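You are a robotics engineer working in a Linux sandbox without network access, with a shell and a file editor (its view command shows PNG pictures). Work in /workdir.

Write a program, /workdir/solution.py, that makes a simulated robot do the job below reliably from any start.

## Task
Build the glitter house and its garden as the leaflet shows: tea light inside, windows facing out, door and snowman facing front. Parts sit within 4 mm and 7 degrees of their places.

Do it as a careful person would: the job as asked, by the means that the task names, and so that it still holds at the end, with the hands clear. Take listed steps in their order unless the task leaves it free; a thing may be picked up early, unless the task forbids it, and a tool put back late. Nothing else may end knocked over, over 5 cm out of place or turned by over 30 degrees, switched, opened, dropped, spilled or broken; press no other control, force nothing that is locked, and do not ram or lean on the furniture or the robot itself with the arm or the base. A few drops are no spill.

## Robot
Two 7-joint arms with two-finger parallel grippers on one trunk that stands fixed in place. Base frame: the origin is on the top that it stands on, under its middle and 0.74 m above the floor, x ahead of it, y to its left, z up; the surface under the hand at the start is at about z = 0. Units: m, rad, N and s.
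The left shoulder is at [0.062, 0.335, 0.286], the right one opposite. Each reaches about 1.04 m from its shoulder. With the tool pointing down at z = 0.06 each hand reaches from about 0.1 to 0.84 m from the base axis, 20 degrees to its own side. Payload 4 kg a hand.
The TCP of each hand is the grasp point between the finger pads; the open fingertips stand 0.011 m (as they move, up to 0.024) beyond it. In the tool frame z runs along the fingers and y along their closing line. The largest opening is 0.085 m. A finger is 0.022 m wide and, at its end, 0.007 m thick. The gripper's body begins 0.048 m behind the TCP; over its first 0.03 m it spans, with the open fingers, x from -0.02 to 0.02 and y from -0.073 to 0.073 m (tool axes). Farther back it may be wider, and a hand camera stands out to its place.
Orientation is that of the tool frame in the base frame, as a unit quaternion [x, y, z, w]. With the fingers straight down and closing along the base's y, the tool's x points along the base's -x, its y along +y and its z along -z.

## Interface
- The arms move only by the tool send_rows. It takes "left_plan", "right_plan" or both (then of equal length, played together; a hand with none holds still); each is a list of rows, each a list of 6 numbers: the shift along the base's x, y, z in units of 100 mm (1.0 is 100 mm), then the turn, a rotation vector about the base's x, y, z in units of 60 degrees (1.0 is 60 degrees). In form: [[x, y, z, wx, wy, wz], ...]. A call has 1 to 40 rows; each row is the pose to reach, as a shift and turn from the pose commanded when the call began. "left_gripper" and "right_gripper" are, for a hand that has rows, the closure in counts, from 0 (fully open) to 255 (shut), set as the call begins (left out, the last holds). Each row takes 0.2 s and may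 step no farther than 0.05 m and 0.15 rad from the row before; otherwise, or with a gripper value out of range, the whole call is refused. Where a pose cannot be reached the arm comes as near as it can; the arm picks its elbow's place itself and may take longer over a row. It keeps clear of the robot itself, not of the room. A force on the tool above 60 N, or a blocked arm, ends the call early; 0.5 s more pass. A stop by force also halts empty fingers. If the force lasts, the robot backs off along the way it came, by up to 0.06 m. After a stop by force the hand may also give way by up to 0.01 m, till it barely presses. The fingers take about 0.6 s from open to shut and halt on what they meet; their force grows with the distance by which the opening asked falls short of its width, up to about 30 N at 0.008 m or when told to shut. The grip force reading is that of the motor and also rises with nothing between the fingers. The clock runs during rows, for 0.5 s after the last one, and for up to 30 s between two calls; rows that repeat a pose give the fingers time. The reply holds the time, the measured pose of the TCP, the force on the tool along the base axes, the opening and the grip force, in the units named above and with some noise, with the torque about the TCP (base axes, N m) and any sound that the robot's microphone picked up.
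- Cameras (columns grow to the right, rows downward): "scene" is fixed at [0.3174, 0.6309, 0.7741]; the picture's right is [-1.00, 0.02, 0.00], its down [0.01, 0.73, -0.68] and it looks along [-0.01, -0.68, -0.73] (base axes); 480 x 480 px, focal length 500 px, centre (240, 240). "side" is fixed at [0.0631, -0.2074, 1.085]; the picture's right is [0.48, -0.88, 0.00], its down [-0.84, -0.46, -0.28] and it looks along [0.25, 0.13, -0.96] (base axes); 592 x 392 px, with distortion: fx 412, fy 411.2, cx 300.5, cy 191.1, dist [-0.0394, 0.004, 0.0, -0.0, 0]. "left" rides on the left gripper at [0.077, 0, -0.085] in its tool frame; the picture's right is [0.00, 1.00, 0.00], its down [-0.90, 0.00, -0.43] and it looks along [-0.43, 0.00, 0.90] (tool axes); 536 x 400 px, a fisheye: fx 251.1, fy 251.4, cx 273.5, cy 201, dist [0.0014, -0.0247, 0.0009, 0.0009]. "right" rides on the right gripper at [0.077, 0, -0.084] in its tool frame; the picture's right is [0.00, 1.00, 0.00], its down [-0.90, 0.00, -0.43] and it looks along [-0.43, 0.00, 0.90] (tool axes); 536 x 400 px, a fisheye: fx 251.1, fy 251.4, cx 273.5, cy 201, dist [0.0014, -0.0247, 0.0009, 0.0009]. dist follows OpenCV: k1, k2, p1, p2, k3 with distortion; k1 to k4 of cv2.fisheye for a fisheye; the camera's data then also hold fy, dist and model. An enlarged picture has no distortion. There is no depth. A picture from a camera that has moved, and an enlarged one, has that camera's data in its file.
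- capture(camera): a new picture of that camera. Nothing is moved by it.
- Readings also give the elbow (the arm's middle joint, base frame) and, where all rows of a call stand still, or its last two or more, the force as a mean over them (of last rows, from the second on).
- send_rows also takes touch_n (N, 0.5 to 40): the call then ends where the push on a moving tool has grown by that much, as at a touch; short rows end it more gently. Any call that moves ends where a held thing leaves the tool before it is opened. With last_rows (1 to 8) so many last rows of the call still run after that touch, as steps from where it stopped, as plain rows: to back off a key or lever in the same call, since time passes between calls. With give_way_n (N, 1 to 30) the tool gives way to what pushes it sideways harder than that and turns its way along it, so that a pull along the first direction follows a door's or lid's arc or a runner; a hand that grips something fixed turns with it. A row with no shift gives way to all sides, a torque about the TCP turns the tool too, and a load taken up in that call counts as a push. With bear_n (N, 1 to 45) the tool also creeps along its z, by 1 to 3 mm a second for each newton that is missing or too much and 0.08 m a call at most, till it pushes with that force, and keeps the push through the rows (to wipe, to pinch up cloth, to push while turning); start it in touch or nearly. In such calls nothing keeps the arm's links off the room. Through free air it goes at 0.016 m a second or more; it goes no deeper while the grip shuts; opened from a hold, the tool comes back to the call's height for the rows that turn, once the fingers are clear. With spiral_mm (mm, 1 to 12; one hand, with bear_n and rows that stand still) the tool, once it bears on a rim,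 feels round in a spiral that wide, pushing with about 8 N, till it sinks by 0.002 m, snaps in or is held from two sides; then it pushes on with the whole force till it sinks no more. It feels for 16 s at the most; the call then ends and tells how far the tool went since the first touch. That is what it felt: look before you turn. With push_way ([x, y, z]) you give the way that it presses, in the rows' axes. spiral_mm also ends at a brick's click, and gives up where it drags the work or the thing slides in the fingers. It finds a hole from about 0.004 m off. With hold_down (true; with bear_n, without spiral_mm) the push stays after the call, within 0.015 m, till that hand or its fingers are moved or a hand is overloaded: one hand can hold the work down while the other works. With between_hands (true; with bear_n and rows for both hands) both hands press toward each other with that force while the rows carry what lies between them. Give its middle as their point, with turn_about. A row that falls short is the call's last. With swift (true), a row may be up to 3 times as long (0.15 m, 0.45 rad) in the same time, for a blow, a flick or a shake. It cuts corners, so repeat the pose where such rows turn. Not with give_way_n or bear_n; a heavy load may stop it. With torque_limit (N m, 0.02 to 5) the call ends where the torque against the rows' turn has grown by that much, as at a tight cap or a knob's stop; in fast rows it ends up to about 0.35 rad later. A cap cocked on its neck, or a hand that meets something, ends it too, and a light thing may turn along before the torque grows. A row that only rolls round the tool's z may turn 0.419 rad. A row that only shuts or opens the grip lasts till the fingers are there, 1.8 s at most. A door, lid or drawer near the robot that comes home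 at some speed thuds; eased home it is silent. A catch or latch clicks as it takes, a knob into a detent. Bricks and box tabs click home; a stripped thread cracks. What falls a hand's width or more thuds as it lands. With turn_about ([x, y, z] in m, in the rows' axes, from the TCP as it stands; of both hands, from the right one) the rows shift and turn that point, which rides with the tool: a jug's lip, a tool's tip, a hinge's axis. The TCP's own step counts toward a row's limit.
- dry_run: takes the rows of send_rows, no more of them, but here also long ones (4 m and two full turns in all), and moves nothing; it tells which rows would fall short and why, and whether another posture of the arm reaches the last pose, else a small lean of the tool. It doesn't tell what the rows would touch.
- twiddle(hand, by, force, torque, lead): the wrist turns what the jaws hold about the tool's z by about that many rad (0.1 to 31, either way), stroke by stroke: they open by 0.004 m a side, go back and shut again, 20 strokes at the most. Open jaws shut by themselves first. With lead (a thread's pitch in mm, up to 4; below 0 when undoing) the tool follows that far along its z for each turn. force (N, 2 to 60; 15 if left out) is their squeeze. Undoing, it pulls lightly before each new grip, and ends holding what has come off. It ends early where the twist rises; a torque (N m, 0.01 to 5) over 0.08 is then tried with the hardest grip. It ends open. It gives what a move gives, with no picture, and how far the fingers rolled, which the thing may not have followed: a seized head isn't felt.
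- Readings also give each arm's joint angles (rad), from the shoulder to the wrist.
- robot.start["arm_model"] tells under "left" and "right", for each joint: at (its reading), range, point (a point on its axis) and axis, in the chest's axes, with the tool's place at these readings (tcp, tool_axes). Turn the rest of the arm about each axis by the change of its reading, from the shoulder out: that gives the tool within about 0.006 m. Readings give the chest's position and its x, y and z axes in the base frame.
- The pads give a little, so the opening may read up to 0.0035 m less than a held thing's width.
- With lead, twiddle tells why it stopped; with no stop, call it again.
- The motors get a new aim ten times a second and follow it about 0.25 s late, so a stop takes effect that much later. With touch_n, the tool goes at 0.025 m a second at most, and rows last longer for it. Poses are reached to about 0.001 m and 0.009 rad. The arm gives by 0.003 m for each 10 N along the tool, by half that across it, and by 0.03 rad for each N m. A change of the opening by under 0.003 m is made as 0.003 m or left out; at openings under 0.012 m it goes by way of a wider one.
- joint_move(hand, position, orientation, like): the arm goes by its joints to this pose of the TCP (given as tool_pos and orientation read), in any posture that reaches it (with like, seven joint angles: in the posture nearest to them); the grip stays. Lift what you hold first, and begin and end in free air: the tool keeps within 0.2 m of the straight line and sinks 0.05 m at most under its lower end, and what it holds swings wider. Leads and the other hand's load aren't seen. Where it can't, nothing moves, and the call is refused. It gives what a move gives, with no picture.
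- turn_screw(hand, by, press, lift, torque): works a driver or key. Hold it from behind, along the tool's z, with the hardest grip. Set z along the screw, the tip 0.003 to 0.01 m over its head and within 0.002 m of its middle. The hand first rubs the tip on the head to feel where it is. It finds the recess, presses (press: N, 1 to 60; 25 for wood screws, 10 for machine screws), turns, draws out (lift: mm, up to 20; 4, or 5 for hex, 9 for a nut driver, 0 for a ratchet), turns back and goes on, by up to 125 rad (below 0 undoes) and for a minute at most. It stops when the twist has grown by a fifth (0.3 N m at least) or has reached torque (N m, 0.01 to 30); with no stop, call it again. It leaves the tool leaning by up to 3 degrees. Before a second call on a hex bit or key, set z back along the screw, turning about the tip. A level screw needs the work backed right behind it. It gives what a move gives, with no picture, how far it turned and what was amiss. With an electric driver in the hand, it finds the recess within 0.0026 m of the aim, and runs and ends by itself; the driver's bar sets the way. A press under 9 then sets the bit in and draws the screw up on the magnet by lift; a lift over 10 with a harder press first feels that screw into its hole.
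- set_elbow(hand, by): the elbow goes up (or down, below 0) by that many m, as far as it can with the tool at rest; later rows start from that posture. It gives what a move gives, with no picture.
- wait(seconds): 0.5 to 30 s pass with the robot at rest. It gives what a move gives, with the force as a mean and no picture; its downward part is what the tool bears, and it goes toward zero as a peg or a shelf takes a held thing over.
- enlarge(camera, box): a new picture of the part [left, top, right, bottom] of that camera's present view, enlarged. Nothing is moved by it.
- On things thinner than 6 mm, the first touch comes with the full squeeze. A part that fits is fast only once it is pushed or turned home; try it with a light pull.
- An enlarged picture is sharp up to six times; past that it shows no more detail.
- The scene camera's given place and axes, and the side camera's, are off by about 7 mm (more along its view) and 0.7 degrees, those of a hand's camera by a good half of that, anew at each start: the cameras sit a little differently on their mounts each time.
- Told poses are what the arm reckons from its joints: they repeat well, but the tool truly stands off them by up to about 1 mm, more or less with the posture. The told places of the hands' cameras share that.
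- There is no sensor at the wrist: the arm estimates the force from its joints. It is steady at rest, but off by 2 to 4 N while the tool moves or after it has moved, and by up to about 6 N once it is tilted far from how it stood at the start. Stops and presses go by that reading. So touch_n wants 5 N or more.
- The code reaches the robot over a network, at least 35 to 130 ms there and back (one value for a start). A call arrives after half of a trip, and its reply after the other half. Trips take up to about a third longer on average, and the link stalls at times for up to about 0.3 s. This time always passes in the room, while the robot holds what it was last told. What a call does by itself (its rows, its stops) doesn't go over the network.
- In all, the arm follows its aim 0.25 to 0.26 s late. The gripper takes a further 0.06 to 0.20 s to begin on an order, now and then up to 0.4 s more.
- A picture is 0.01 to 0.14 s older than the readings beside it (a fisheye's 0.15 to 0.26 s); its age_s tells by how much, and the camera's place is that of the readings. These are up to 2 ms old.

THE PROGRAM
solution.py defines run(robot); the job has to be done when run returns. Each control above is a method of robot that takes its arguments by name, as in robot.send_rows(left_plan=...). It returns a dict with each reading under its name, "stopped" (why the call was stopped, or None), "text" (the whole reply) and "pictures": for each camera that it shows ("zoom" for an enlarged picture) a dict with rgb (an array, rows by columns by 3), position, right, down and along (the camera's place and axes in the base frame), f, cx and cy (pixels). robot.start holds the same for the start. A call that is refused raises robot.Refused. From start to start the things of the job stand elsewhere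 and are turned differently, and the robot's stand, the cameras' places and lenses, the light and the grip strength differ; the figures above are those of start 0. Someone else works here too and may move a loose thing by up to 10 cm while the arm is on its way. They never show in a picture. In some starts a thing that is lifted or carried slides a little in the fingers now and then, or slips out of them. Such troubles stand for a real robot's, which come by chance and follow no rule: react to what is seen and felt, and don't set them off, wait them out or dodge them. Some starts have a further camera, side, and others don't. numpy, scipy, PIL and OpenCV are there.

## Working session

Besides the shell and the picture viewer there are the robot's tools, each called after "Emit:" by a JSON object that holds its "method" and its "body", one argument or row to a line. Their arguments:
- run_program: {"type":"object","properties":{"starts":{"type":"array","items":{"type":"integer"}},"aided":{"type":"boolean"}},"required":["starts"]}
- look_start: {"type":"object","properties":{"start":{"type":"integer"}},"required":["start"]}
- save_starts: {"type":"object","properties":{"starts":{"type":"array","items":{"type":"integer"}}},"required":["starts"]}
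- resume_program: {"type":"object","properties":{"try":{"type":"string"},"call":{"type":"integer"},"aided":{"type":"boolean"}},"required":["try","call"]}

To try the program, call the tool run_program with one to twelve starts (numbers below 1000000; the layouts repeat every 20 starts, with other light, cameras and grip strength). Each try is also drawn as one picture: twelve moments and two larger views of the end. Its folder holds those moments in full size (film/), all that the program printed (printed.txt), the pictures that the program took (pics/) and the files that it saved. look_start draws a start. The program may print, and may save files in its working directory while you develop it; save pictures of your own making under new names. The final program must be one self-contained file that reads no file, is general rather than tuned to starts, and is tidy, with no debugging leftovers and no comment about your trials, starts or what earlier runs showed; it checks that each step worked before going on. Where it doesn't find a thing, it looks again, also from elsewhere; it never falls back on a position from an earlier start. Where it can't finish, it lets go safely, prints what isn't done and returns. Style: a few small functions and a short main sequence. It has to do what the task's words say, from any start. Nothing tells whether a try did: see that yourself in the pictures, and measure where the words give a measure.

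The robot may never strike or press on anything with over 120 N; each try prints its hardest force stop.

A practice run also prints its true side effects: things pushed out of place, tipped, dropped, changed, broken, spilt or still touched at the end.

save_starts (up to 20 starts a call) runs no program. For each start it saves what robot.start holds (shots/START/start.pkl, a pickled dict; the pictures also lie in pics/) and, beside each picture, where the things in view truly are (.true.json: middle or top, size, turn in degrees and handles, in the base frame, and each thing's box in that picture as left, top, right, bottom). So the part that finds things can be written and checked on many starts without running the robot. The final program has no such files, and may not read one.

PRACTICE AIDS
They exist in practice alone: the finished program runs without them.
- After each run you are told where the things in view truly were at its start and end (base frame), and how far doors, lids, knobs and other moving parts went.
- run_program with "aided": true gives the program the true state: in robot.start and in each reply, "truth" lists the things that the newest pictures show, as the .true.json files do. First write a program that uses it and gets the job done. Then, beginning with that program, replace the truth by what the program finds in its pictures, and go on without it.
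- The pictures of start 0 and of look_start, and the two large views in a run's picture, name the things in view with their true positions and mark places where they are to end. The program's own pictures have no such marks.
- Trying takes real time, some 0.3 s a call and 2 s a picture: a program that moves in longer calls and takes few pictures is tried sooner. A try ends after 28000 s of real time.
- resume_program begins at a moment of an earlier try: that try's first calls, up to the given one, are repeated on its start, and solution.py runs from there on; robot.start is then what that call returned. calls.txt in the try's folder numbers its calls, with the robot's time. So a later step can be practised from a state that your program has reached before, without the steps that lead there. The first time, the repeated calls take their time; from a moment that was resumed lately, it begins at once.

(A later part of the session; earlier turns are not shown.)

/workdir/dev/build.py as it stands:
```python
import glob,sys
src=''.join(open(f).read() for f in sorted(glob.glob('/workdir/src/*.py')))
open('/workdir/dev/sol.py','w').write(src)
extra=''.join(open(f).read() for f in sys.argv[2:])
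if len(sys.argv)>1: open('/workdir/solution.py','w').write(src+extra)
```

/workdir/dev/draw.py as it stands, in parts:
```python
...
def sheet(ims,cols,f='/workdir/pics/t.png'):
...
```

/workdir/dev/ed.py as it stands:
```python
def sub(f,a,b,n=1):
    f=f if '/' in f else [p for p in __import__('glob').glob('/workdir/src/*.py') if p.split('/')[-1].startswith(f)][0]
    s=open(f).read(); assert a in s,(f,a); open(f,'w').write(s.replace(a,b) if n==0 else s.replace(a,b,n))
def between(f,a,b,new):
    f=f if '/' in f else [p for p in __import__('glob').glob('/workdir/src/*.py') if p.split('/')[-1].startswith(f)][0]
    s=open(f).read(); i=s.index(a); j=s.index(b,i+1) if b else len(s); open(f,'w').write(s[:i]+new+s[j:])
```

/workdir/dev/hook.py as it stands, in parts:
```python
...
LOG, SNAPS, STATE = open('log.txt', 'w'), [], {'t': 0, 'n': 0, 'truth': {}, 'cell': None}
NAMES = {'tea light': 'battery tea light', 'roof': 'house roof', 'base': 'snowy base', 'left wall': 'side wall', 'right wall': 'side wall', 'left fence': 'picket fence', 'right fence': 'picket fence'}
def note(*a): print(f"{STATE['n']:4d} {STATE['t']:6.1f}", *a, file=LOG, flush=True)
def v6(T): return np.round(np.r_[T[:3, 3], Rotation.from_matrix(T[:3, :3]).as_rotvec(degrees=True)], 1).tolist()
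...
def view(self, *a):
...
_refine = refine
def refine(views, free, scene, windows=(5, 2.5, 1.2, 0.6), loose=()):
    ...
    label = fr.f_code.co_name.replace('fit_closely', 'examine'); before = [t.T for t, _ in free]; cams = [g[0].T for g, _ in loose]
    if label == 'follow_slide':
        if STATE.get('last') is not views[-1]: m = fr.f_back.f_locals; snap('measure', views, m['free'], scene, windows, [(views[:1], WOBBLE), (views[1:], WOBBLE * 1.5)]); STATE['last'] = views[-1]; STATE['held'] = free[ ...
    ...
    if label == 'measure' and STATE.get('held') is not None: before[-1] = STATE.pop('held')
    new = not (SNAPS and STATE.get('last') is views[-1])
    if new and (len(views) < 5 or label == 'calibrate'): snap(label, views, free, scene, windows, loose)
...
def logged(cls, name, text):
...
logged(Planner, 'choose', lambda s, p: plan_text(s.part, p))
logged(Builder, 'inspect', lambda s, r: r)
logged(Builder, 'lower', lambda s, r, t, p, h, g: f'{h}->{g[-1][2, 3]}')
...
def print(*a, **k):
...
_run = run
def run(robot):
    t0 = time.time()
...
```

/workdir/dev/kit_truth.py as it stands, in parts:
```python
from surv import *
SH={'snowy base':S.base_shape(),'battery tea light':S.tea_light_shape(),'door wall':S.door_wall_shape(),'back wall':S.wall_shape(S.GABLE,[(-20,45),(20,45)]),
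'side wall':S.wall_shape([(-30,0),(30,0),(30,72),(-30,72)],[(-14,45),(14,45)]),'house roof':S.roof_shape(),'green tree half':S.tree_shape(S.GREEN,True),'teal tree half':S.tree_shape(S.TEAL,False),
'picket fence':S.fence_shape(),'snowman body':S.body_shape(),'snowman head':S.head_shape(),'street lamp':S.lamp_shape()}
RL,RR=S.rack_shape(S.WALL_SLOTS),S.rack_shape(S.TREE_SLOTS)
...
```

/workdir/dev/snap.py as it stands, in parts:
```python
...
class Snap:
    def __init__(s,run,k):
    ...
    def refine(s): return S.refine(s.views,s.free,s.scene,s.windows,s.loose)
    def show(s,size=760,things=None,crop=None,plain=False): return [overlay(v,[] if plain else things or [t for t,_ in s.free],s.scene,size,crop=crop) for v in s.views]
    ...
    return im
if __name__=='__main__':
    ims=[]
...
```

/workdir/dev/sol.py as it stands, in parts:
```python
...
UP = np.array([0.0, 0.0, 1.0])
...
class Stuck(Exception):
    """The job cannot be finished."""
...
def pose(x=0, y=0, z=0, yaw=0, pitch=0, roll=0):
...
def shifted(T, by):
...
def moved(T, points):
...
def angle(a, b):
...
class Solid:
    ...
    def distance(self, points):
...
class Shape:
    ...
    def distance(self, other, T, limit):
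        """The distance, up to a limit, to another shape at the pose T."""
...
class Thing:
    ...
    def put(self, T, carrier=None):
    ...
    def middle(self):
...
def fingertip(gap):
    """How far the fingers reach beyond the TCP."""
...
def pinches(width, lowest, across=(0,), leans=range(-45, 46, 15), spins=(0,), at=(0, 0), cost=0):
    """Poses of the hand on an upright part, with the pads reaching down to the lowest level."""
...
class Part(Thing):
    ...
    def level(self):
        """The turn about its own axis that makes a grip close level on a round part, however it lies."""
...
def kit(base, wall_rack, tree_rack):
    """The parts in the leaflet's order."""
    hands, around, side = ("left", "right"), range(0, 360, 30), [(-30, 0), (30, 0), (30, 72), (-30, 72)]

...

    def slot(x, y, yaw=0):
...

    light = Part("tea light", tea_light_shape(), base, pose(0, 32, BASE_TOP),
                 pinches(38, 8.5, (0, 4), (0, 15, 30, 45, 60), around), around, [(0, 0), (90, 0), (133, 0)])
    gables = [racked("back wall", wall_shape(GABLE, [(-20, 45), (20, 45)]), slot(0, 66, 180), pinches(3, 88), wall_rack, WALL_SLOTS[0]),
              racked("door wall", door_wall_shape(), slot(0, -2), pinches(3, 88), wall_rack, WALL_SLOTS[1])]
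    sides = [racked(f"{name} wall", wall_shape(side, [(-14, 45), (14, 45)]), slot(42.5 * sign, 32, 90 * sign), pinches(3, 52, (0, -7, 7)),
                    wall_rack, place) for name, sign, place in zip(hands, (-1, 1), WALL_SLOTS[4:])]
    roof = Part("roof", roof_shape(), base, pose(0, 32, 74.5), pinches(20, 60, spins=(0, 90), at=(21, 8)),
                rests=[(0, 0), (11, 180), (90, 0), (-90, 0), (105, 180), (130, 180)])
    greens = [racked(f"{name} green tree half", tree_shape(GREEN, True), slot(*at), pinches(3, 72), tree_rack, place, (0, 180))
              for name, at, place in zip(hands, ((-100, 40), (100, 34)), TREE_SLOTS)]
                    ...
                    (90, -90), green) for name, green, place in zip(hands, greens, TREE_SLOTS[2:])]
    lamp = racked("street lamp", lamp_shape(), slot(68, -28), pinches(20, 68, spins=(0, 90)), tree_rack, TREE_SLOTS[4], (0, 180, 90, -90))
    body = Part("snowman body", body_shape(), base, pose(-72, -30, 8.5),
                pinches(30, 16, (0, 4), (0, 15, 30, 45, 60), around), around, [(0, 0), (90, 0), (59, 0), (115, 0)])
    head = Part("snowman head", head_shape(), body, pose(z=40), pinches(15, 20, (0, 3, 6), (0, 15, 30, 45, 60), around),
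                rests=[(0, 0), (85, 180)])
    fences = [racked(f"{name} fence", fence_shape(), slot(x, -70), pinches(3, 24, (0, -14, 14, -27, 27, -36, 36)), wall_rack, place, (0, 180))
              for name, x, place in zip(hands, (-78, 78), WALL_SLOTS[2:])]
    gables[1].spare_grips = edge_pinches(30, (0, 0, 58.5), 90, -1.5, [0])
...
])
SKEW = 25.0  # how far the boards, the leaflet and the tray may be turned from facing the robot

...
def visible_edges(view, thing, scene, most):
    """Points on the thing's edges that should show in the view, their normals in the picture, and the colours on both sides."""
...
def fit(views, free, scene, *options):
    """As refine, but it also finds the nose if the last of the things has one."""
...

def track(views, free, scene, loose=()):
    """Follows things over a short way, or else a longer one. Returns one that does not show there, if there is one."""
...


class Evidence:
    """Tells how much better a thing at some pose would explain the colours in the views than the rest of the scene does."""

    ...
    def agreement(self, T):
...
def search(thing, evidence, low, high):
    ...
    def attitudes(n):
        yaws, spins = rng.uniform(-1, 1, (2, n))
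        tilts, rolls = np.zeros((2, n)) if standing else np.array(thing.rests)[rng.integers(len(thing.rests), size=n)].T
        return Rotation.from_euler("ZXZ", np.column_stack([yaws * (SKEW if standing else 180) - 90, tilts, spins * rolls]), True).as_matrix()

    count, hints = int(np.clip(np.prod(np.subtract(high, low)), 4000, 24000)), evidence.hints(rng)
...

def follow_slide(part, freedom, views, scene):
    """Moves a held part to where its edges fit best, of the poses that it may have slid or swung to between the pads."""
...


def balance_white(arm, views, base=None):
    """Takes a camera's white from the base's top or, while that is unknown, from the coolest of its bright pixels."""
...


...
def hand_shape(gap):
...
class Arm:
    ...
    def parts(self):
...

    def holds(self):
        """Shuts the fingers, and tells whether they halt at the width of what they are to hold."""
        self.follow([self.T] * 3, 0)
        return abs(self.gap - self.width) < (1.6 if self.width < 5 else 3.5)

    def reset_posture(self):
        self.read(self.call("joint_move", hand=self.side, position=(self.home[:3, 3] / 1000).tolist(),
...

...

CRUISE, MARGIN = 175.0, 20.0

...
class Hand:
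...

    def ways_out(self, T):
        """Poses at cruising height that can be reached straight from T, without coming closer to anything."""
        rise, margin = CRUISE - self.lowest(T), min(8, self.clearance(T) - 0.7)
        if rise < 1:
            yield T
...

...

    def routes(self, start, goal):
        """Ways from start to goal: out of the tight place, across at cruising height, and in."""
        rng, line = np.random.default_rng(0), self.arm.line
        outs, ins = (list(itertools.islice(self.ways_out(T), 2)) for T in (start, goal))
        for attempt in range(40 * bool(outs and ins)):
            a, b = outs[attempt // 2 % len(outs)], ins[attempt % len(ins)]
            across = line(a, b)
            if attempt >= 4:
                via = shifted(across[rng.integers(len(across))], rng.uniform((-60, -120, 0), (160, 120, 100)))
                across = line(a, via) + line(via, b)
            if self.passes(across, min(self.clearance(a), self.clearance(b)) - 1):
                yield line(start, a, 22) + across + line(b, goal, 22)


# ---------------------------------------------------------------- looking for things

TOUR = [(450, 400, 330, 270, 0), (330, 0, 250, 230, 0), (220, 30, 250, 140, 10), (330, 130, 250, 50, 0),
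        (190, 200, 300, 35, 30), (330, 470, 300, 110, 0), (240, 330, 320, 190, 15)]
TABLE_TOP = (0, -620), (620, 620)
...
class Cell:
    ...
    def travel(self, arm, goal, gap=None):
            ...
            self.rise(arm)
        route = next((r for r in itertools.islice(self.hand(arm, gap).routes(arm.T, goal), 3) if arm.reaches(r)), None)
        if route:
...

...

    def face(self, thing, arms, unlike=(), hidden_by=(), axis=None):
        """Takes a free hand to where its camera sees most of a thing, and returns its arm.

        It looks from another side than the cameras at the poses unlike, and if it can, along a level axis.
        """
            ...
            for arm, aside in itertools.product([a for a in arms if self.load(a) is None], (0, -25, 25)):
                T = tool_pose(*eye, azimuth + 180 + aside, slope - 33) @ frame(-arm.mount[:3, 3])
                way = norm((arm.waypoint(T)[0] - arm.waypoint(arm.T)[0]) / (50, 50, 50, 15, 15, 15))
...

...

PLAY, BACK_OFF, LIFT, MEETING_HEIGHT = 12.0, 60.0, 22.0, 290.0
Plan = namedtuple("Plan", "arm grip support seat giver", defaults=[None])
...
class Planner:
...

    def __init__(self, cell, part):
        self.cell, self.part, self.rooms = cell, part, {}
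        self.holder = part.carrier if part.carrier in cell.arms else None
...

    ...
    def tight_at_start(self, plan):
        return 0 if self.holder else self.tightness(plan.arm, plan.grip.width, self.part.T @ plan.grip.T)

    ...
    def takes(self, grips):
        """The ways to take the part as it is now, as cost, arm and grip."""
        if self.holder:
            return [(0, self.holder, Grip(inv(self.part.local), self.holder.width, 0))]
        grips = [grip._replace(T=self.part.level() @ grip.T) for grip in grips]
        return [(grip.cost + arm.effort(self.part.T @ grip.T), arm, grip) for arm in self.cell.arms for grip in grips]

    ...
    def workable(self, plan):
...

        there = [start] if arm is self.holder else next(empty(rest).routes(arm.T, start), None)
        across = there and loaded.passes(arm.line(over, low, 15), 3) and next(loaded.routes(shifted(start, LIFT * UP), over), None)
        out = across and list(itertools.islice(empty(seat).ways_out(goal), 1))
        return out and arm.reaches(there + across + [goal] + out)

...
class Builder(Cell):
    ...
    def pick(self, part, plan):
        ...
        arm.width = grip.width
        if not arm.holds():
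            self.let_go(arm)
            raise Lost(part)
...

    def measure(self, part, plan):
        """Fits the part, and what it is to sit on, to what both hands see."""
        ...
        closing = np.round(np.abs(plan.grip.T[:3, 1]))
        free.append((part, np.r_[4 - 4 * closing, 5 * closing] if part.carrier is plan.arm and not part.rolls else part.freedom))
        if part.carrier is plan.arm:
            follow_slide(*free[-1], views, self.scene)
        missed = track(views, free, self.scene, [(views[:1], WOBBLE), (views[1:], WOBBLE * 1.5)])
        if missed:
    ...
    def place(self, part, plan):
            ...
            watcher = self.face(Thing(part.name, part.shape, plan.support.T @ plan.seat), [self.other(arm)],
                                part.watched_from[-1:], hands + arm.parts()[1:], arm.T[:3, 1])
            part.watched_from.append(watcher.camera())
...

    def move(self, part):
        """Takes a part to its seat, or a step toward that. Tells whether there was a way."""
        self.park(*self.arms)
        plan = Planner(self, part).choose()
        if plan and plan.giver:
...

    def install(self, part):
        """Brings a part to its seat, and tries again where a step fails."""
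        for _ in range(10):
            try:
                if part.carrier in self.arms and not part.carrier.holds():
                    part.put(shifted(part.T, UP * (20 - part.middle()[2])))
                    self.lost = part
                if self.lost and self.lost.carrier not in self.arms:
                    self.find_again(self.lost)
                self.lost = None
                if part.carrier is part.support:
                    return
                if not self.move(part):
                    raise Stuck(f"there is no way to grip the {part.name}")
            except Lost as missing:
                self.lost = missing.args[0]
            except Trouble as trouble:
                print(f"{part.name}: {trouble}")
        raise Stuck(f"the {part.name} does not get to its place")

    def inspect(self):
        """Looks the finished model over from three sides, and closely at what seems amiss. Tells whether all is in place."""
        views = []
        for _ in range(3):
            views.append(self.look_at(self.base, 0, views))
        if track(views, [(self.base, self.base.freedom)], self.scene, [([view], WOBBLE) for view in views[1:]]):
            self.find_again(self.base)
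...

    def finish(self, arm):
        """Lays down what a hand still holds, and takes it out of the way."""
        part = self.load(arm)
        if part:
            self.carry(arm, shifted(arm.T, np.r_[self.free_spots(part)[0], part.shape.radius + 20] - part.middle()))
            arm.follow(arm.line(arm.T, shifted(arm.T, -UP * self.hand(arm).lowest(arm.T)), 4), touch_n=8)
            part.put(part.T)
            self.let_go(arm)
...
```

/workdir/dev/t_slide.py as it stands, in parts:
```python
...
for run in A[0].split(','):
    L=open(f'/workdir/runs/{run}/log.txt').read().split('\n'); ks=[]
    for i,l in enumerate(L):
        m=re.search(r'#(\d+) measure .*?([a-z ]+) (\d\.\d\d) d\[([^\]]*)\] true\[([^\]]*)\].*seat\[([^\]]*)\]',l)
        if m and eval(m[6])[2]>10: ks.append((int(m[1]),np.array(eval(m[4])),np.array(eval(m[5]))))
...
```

View /workdir/pics/t.png

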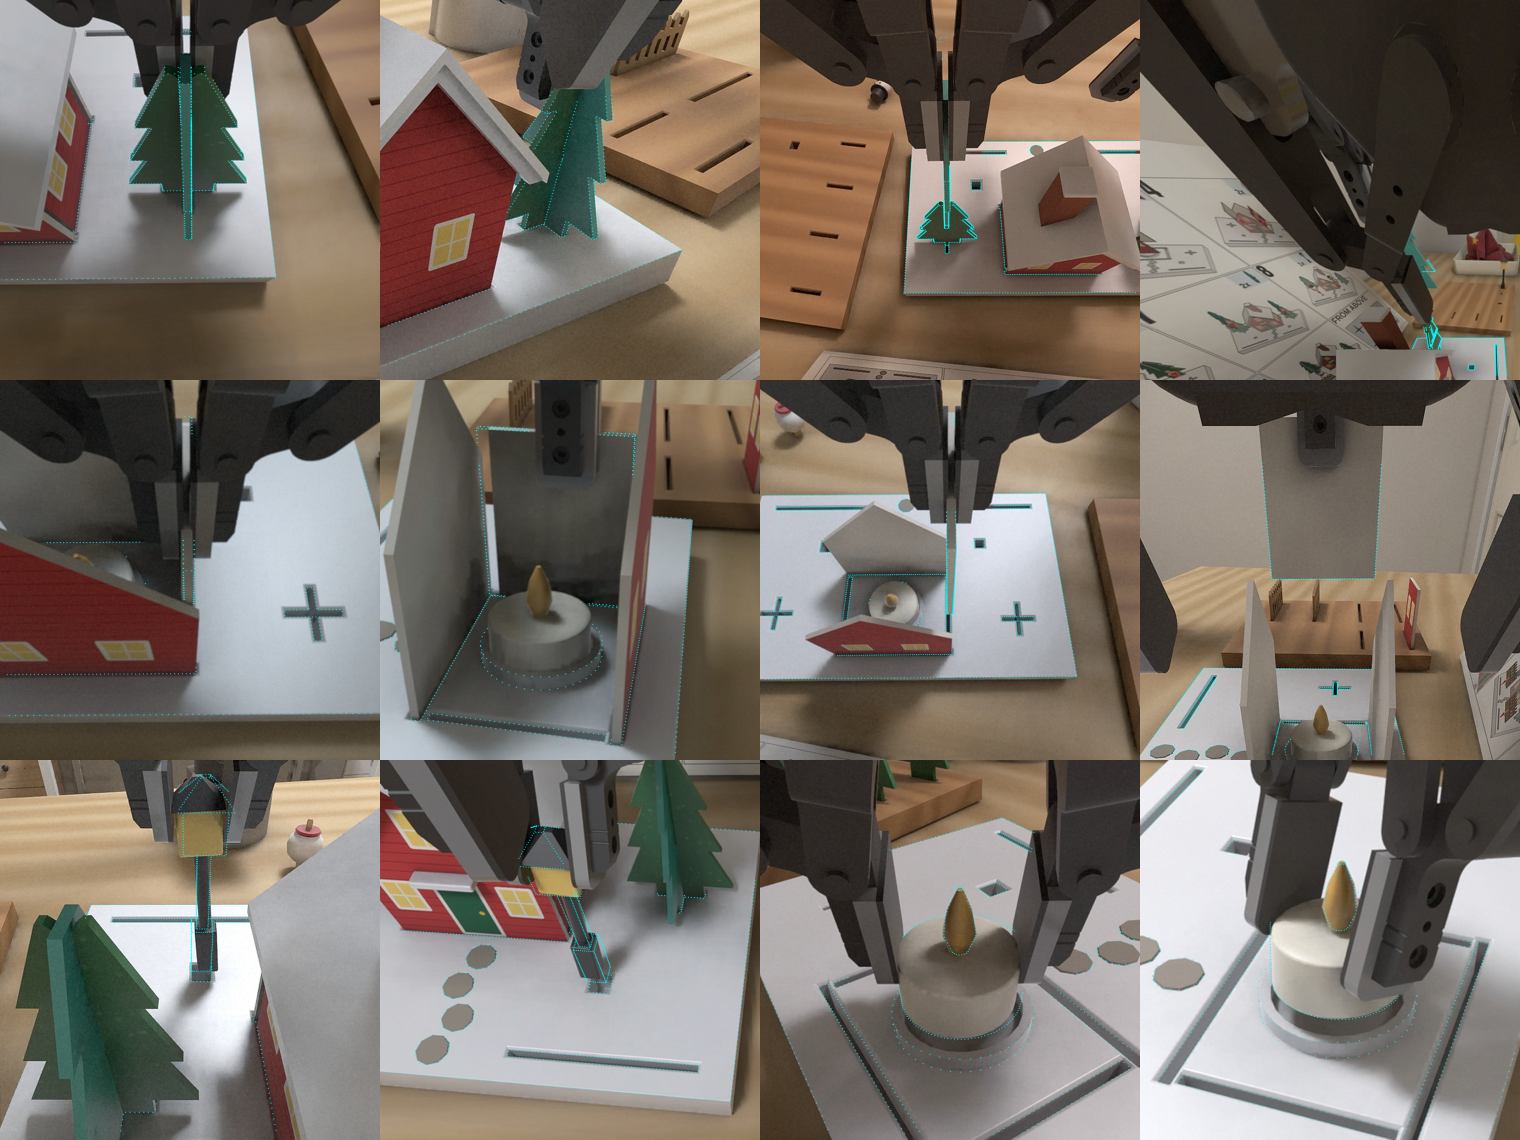

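```bash
cd /workdir/dev; cat > slide_stats.py <<'E'
import sys,re,os,glob
from snap import *
from multiprocessing import Pool
NM={'tea light':'battery tea light','roof':'house roof','left wall':'side wall','right wall':'side wall','left fence':'picket fence','right fence':'picket fence'}
def err(s,t):
    n=NM.get(t.name,t.name.replace('left ','').replace('right ','')); m=S.moved(t.T,t.shape.middle*((0,0,1) if 'head' in n else 1))
    return min(S.norm(np.array(q['centre'])*1000-m) for q in s.d['truth'] if q['name']==n)
def one(run):
    out=[]
    for l in open(f'/workdir/runs/{run}/log.txt'):
        m=re.search(r'#(\d+) measure .*?([a-z ]+) (\d\.\d\d) d\[([^\]]*)\] true\[([^\]]*)\].*seat\[([^\]]*)\]',l)
        if not m: continue
        k=int(m[1]); d=np.array(eval(m[4])); e=np.array(eval(m[5]))
        if float(m[3])>0.8 and S.norm(d[:3])<5 and S.norm(e)<5 or 'lamp' in m[2] and k%4: continue
        s=Snap(run,k); part,fr=s.free[-1]; arm=s.views[0].arm; T,g,_=s.views[0].state[arm.side=='right']
        if abs(g-{'tea':36,'roo':19,'str':19.6}.get(part.name[:3],29 if 'body' in part.name else 14.5 if 'head' in part.name else 3))>4 or not any(q['name']==NM.get(part.name,part.name.replace('left ','').replace('right ','')) for q in s.d['truth']): continue
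        pads=T@S.pose(z=S.fingertip(g)-11); start=part.T
        if g>5: fr=(4,4,4,5,5,0 if part.round or 'head' in part.name else 6); s.free[-1]=(part,fr)
        cnt=lambda:sum(len(S.visible_edges(v,part,s.scene,800)[0]) for v in s.views)
        sh=S.fit(s.views,s.free,s.scene,(5,3,2,1.5,1,.8),s.loose)[-1]; rows=[(sh,cnt(),err(s,part))]
        if sh<.85:
          for drop,swing in ((7,0),(14,0),(21,0),(28,0),(3,-9),(3,9),(3,-18),(3,18)):
            part.T=S.shifted(pads@S.pose(pitch=swing)@S.inv(pads)@start,-drop*S.UP); sh=S.refine(s.views,[(part,fr)],s.scene,(6,4,2,1,.8))[0]; rows.append((sh,cnt(),err(s,part)))
        out.append((run,k,part.name,np.array(rows)))
    return out
if __name__=='__main__':
    runs=sorted(r.split('/')[-1] for r in glob.glob('/workdir/runs/02[23]_*'))
    with Pool(2) as P: pickle.dump(sum(P.map(one,runs,1),[]),open('/tmp/slide.pkl','wb'))
E
OMP_NUM_THREADS=1 timeout 3000 python3 slide_stats.py; cat > _t.py <<'E'
import pickle,numpy as np
D=pickle.load(open('/tmp/slide.pkl','rb')); print(len(D),'wrong at first',sum(r[0,2]>5 for *_,r in D),'fixable',sum(r[0,2]>5 and r[:,2].min()<4 for *_,r in D))
for name,f in (('share',lambda r:r[:,0]),('found',lambda r:r[:,0]*(r[:,1]+8)/(r[0,1]+8)),('net.3',lambda r:(r[:,0]-.3)*(r[:,1]+8)/(r[0,1]+8)),('net.5',lambda r:(r[:,0]-.5)*(r[:,1]+8)/(r[0,1]+8)),('min',lambda r:r[:,0]*np.minimum(1,(r[:,1]+8)/(r[0,1]+8)))):
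  for margin in (.04,.08,.12,.16):
    res=[]
    for least in (0,.65,.75):
      broke=fixed=0
      for run,k,n,r in D:
        sc=f(r)-margin*(np.arange(len(r))>0)-9*((r[:,0]<least)&(np.arange(len(r))>0)); e=r[sc.argmax(),2]
        broke+=r[0,2]<5 and e>5; fixed+=r[0,2]>5 and e<5
      res.append(f'{int(fixed)}/{int(broke)}')
    print(name,margin,res,end=' | ')
  print()
E
python3 _t.py
```

```text
301 wrong at first 60 fixable 49
share 0.04 ['49/1', '47/0', '44/0'] | share 0.08 ['49/1', '47/0', '44/0'] | share 0.12 ['49/0', '47/0', '44/0'] | share 0.16 ['48/0', '46/0', '43/0'] | 
found 0.04 ['48/6', '46/2', '43/1'] | found 0.08 ['48/5', '46/0', '43/0'] | found 0.12 ['48/3', '46/0', '42/0'] | found 0.16 ['45/2', '43/0', '40/0'] | 
net.3 0.04 ['49/2', '47/0', '44/0'] | net.3 0.08 ['49/1', '47/0', '44/0'] | net.3 0.12 ['49/0', '47/0', '44/0'] | net.3 0.16 ['45/0', '43/0', '41/0'] | 
net.5 0.04 ['49/1', '47/0', '44/0'] | net.5 0.08 ['49/1', '47/0', '44/0'] | net.5 0.12 ['49/0', '47/0', '44/0'] | net.5 0.16 ['49/0', '47/0', '44/0'] | 
min 0.04 ['48/1', '46/0', '43/0'] | min 0.08 ['48/1', '46/0', '43/0'] | min 0.12 ['48/0', '46/0', '42/0'] | min 0.16 ['44/0', '42/0', '39/0'] | 
```

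```bash
cd /workdir/dev; cat > _e.py <<'E'
from ed import *
between('c','def follow_slide(','def balance_white(','')
between('c','def track(','class Evidence','''def has_slid(part, freedom, start, share, views, scene):
    """Whether a held part fits far better after a slide or a swing between the pads; if so, it is moved there."""
    pads, fits = part.carrier.T @ pose(z=fingertip(part.carrier.width) - 11), [(max(0.6, share + 0.12), part.T, False)]
    for drop, swing in ((7, 0), (14, 0), (21, 0), (28, 0), (3, -9), (3, 9), (3, -18), (3, 18)):
        part.T = shifted(pads @ pose(pitch=swing) @ inv(pads) @ start, -drop * UP)
        fits.append((refine(views, [(part, freedom)], scene, (6, 4, 2, 1, 0.8))[0], part.T, True))
    _, part.T, slid = max(fits, key=lambda found: found[0])
    return slid


def track(views, free, scene, loose=()):
    """Follows things over a short way, or else a longer one. Returns one that does not show there, if there is one."""
    members, (last, freedom) = [thing for thing, _ in free] + views, free[-1]
    before, start, held = [member.local for member in members], last.T, isinstance(last.carrier, Arm)
    for windows in (NEAR, FAR):
        shares = fit(views, free, scene, windows, loose)
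        if held and windows is NEAR and shares[-1] < 0.85 and has_slid(last, freedom, start, shares[-1], views, scene):
            shares = fit(views, free, scene, windows, loose)
        missed = next((thing for (thing, _), share in zip(free, shares) if share < 0.42 and not thing.faint), None)
        if not missed:
            break
        for member, local in zip(members, before):
            member.local = local
    return missed


''')
sub('c','''SKEW = 25.0''','''NEAR, FAR = (5, 3, 2, 1.5, 1, 0.8), (15, 10, 6, 3, 1.5, 1, 0.8)  # how far edges are looked for, round by round
SKEW = 25.0''')
sub('c','''size=n)].T
''','''size=n)].T
        tilts = np.where(rng.random(n) < 0.25 * (not standing), rng.uniform(-100, 100, n), tilts)  # it may lean on something
''')
sub('h','''        if part.carrier is plan.arm:
            follow_slide(*free[-1], views, self.scene)
''','')
sub('h',"if part.carrier is plan.arm and not part.rolls else part.freedom","if part.carrier is plan.arm and plan.grip.width < 5 else part.freedom")
# holding
between('d','    def holds(','    def reset_posture','''    def holds(self):
        """Shuts the fingers, and tells whether they halt on something."""
        self.follow([self.T] * 3, 0)
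        return self.gap > 1.2

''')
sub('h','''        if not arm.holds():
            self.let_go(arm)''','''        if not arm.holds() or abs(arm.gap - grip.width) > 1.6 + 0.13 * grip.width:
            self.let_go(arm)''')
# grips
sub('b','slot(0, 66, 180), pinches(3, 88)','slot(0, 66, 180), pinches(3, 78)'); sub('b','slot(0, -2), pinches(3, 88)','slot(0, -2), pinches(3, 78)')
sub('b','''90 * sign), pinches(3, 52, (0, -7, 7)),
                    wall_rack''','''90 * sign),
                    pinches(3, 40, (0, -7, 7)) + pinches(3, 52, (0, -7, 7), cost=6), wall_rack''')
sub('b','pinches(20, 60, spins=(0, 90), at=(21, 8)),','pinches(20, 52, at=(21, 8)) + pinches(20, 60, spins=(0, 90), at=(21, 8), cost=4),')
sub('b','slot(*at), pinches(3, 72)','slot(*at), pinches(3, 62)')
sub('b','''pinches(20, 68, spins=(0, 90)), tree_rack,''','''pinches(20, 58, spins=(0, 90)) + pinches(20, 68, spins=(0, 90), cost=6),
                  tree_rack,''')
sub('b','''pinches(15, 20, (0, 3, 6), (0, 15, 30, 45, 60), around),
                rests=''','''pinches(23, 4, (0, 3, 6), one_way, around)
                + pinches(15, 20, (0, 3), one_way, around, cost=4) + pinches(15, 20, (6,), one_way, around, cost=15), rests=''')
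sub('b','(0, 15, 30, 45, 60)','one_way',0)
sub('b','''    hands, around, side = ("left", "right"), range(0, 360, 30), [(-30, 0), (30, 0), (30, 72), (-30, 72)]''','''    hands, around, one_way = ("left", "right"), range(0, 360, 30), range(0, 61, 15)
    side, along_fence = [(-30, 0), (30, 0), (30, 72), (-30, 72)], (0, -14, 14, -27, 27, -36, 36)''')
sub('b','''pinches(3, 24, (0, -14, 14, -27, 27, -36, 36)), wall_rack, place, (0, 180))
              for''','''pinches(3, 19, along_fence), wall_rack, place, (0, 180))
              for''')
# planning
sub('g','''        return 0 if self.holder else self.tightness(plan.arm, plan.grip.width, self.part.T @ plan.grip.T)''','''        if self.holder:
            return 0
        fouls = hand_shape(plan.grip.width + 4).distance(self.part.shape, inv(plan.grip.T), 0) < -0.5
        return np.inf if fouls else self.tightness(plan.arm, plan.grip.width, self.part.T @ plan.grip.T)''')
sub('g','''        there = [start] if arm is self.holder else next(empty(rest).routes(arm.T, start), None)
''','''        there = [] if arm is self.holder else empty(rest).approach(start)
''')
sub('g','across = there and loaded','across = there is not None and loaded')
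sub('g','arm.reaches(there + across','arm.reaches(there + [start] + across')
sub('g','''        grips = [grip._replace(T=self.part.level() @ grip.T) for grip in grips]
''','''        whims = np.random.default_rng(self.setbacks).uniform(0, 10 * self.setbacks, len(grips))  # so that a failed grip gives way to others
        grips = [grip._replace(T=self.part.level() @ grip.T, cost=grip.cost + whim) for grip, whim in zip(grips, whims)]
''')
sub('g','''    def __init__(self, cell, part):
        self.cell, self.part, self.rooms = cell, part, {}''','''    def __init__(self, cell, part, setbacks):
        self.cell, self.part, self.setbacks, self.rooms = cell, part, setbacks, {}''')
sub('g','PLAY, BACK_OFF, LIFT, MEETING_HEIGHT = 12.0, 60.0, 22.0, 290.0','PLAY, LIFT, MEETING_HEIGHT = 12.0, 22.0, 290.0')
sub('e','CRUISE, MARGIN = 175.0, 20.0','CRUISE, MARGIN, BACK_OFF = 175.0, 20.0, 60.0')
between('e','    def ways_out(','        if rise < 1','''    def ways_out(self, T, height=CRUISE):
        """Poses at a height that can be reached straight from T, without coming closer to anything."""
        rise, margin = height - self.lowest(T), min(8, self.clearance(T) - 0.7)
''')
between('e','    def routes(',None,'''    def routes(self, start, goal):
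        """Ways from start to goal: out of the tight place, across, and in. A load goes no higher than it has to."""
        rng, line = np.random.default_rng(0), self.arm.line
        for height in (60, 90, 130, CRUISE) if len(self.bodies) > 1 else (CRUISE,):
            outs, ins = (list(itertools.islice(self.ways_out(T, height), 2)) for T in (start, goal))
            for attempt in range((40 if height == CRUISE else 1) * bool(outs and ins)):
                a, b = outs[attempt // 2 % len(outs)], ins[attempt % len(ins)]
                across = line(a, b, 25 if height < CRUISE else 46)
                if attempt >= 4:
                    via = shifted(across[rng.integers(len(across))], rng.uniform((-60, -120, 0), (160, 120, 100)))
                    across = line(a, via) + line(via, b)
                if self.passes([a, *across], min(self.clearance(a), self.clearance(b)) - 1 if height == CRUISE else MARGIN):
                    yield line(start, a, 22) + across + line(b, goal, 22)

    def approach(self, T):
        """A route to where the hand stands back from T, or None."""
        return next(self.ways_out(T), None) is not None and next(self.routes(self.arm.T, shifted(T, self.retreat(T) * BACK_OFF)), None) or None
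''')
sub('f','self.hand(arm, gap).routes(arm.T, goal), 3)','self.hand(arm, gap).routes(arm.T, goal), 5)')
# watcher
sub('f','unlike=(), hidden_by=(), axis=None):','unlike=(), hidden_by=(), axis=None, headroom=0):')
sub('f',"""It looks from another side than the cameras at the poses unlike, and if it can, along a level axis.""","""It looks from another side than the cameras at the poses unlike, if it can along a level axis,
        and so that its own fingers leave some headroom over the thing in view.""")
sub('f','slope - 33) @','slope - 33 + headroom * slope / 500) @')
sub('h','hands + arm.parts()[1:], arm.T[:3, 1])','hands + arm.parts()[1:], arm.T[:3, 1], hover)')
sub('h','''    def move(self, part):''','''    def move(self, part, setbacks):'''); sub('h','Planner(self, part)','Planner(self, part, setbacks)')
between('h','    def install(','    def inspect(','''    def install(self, part):
        """Brings a part to its seat, and tries again where a step fails."""
        setbacks = unseen = 0
        for _ in range(12):
            try:
                if part.carrier in self.arms and not part.carrier.holds():
                    part.put(shifted(part.T, UP * (20 - part.middle()[2])))
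                    self.lost = part
                unseen = unseen + 1 if self.lost is part and part.carrier in self.arms else 0
                if unseen > 2:
                    self.lay_down(part.carrier)
                if self.lost and self.lost.carrier not in self.arms:
                    self.find_again(self.lost)
                self.lost = None
                if part.carrier is part.support:
                    return
                if not self.move(part, setbacks):
                    raise Stuck(f"there is no way to grip the {part.name}")
            except Lost as missing:
                self.lost = missing.args[0]
            except Trouble as trouble:
                print(f"{part.name}: {trouble}")
                setbacks += 1
        raise Stuck(f"the {part.name} does not get to its place")

''')
between('h','    def finish(','def run(','''    def finish(self, arm):
        if self.load(arm):
            self.lay_down(arm)
        self.park(arm)


''')
sub('h','''    def measure(self, part, plan):''','''    def lay_down(self, arm):
        """Puts what a hand holds on a free place of the table, by touch."""
        part = self.load(arm)
        self.carry(arm, shifted(arm.T, np.r_[self.free_spots(part)[0], part.shape.radius + 40] - part.middle()))
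        arm.follow(arm.line(arm.T, shifted(arm.T, -UP * self.hand(arm).lowest(arm.T)), 4), touch_n=8)
        part.put(part.T)
        self.let_go(arm)

    def measure(self, part, plan):''')
between('./hook.py',"    if label == 'follow_slide':","    new = not (SNAPS","    if label == 'has_slid': return _refine(views, free, scene, windows, loose)\n")
sub('./hook.py',"logged(Builder, 'inspect'","_slid = has_slid\ndef has_slid(part, freedom, start, *a):\n    r = _slid(part, freedom, start, *a)\n    if r: note('SLID', part.name, v6(inv(start) @ part.T))\n    return r\nlogged(Builder, 'inspect'")
E
python3 _e.py; python3 build.py; cat fakeall.sh; export OMP_NUM_THREADS=1; python3 - <<E
from snap import *
s=Snap('023_start60',46); t=s.by['right wall']; ev=S.Evidence(t,s.views,s.scene); P=S.search(t,ev,t.middle()[:2]-140,t.middle()[:2]+140); t.T=P[0]; print(t.middle().round(),S.angle(t.T[:3,2],S.UP),ev.agreement(t.T)); ims=s.show(500,[t])
s=Snap('023_start60',48); ims+=s.show(500,[s.by['left wall']])[:1]
sheet(ims,3)
E
```

```text
export OMP_NUM_THREADS=1 OPENBLAS_NUM_THREADS=1
python3 dev/fake.py ${1:-0 1 2 3 4 5 6 7 8 9} > /tmp/a.txt 2>&1 &
python3 dev/fake.py ${2:-10 11 12 13 14 15 16 17 18 19} > /tmp/b.txt 2>&1; wait; cat /tmp/a.txt /tmp/b.txt
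[442. -48.  60.] 12.207741507592527 0.20604775650216406
```

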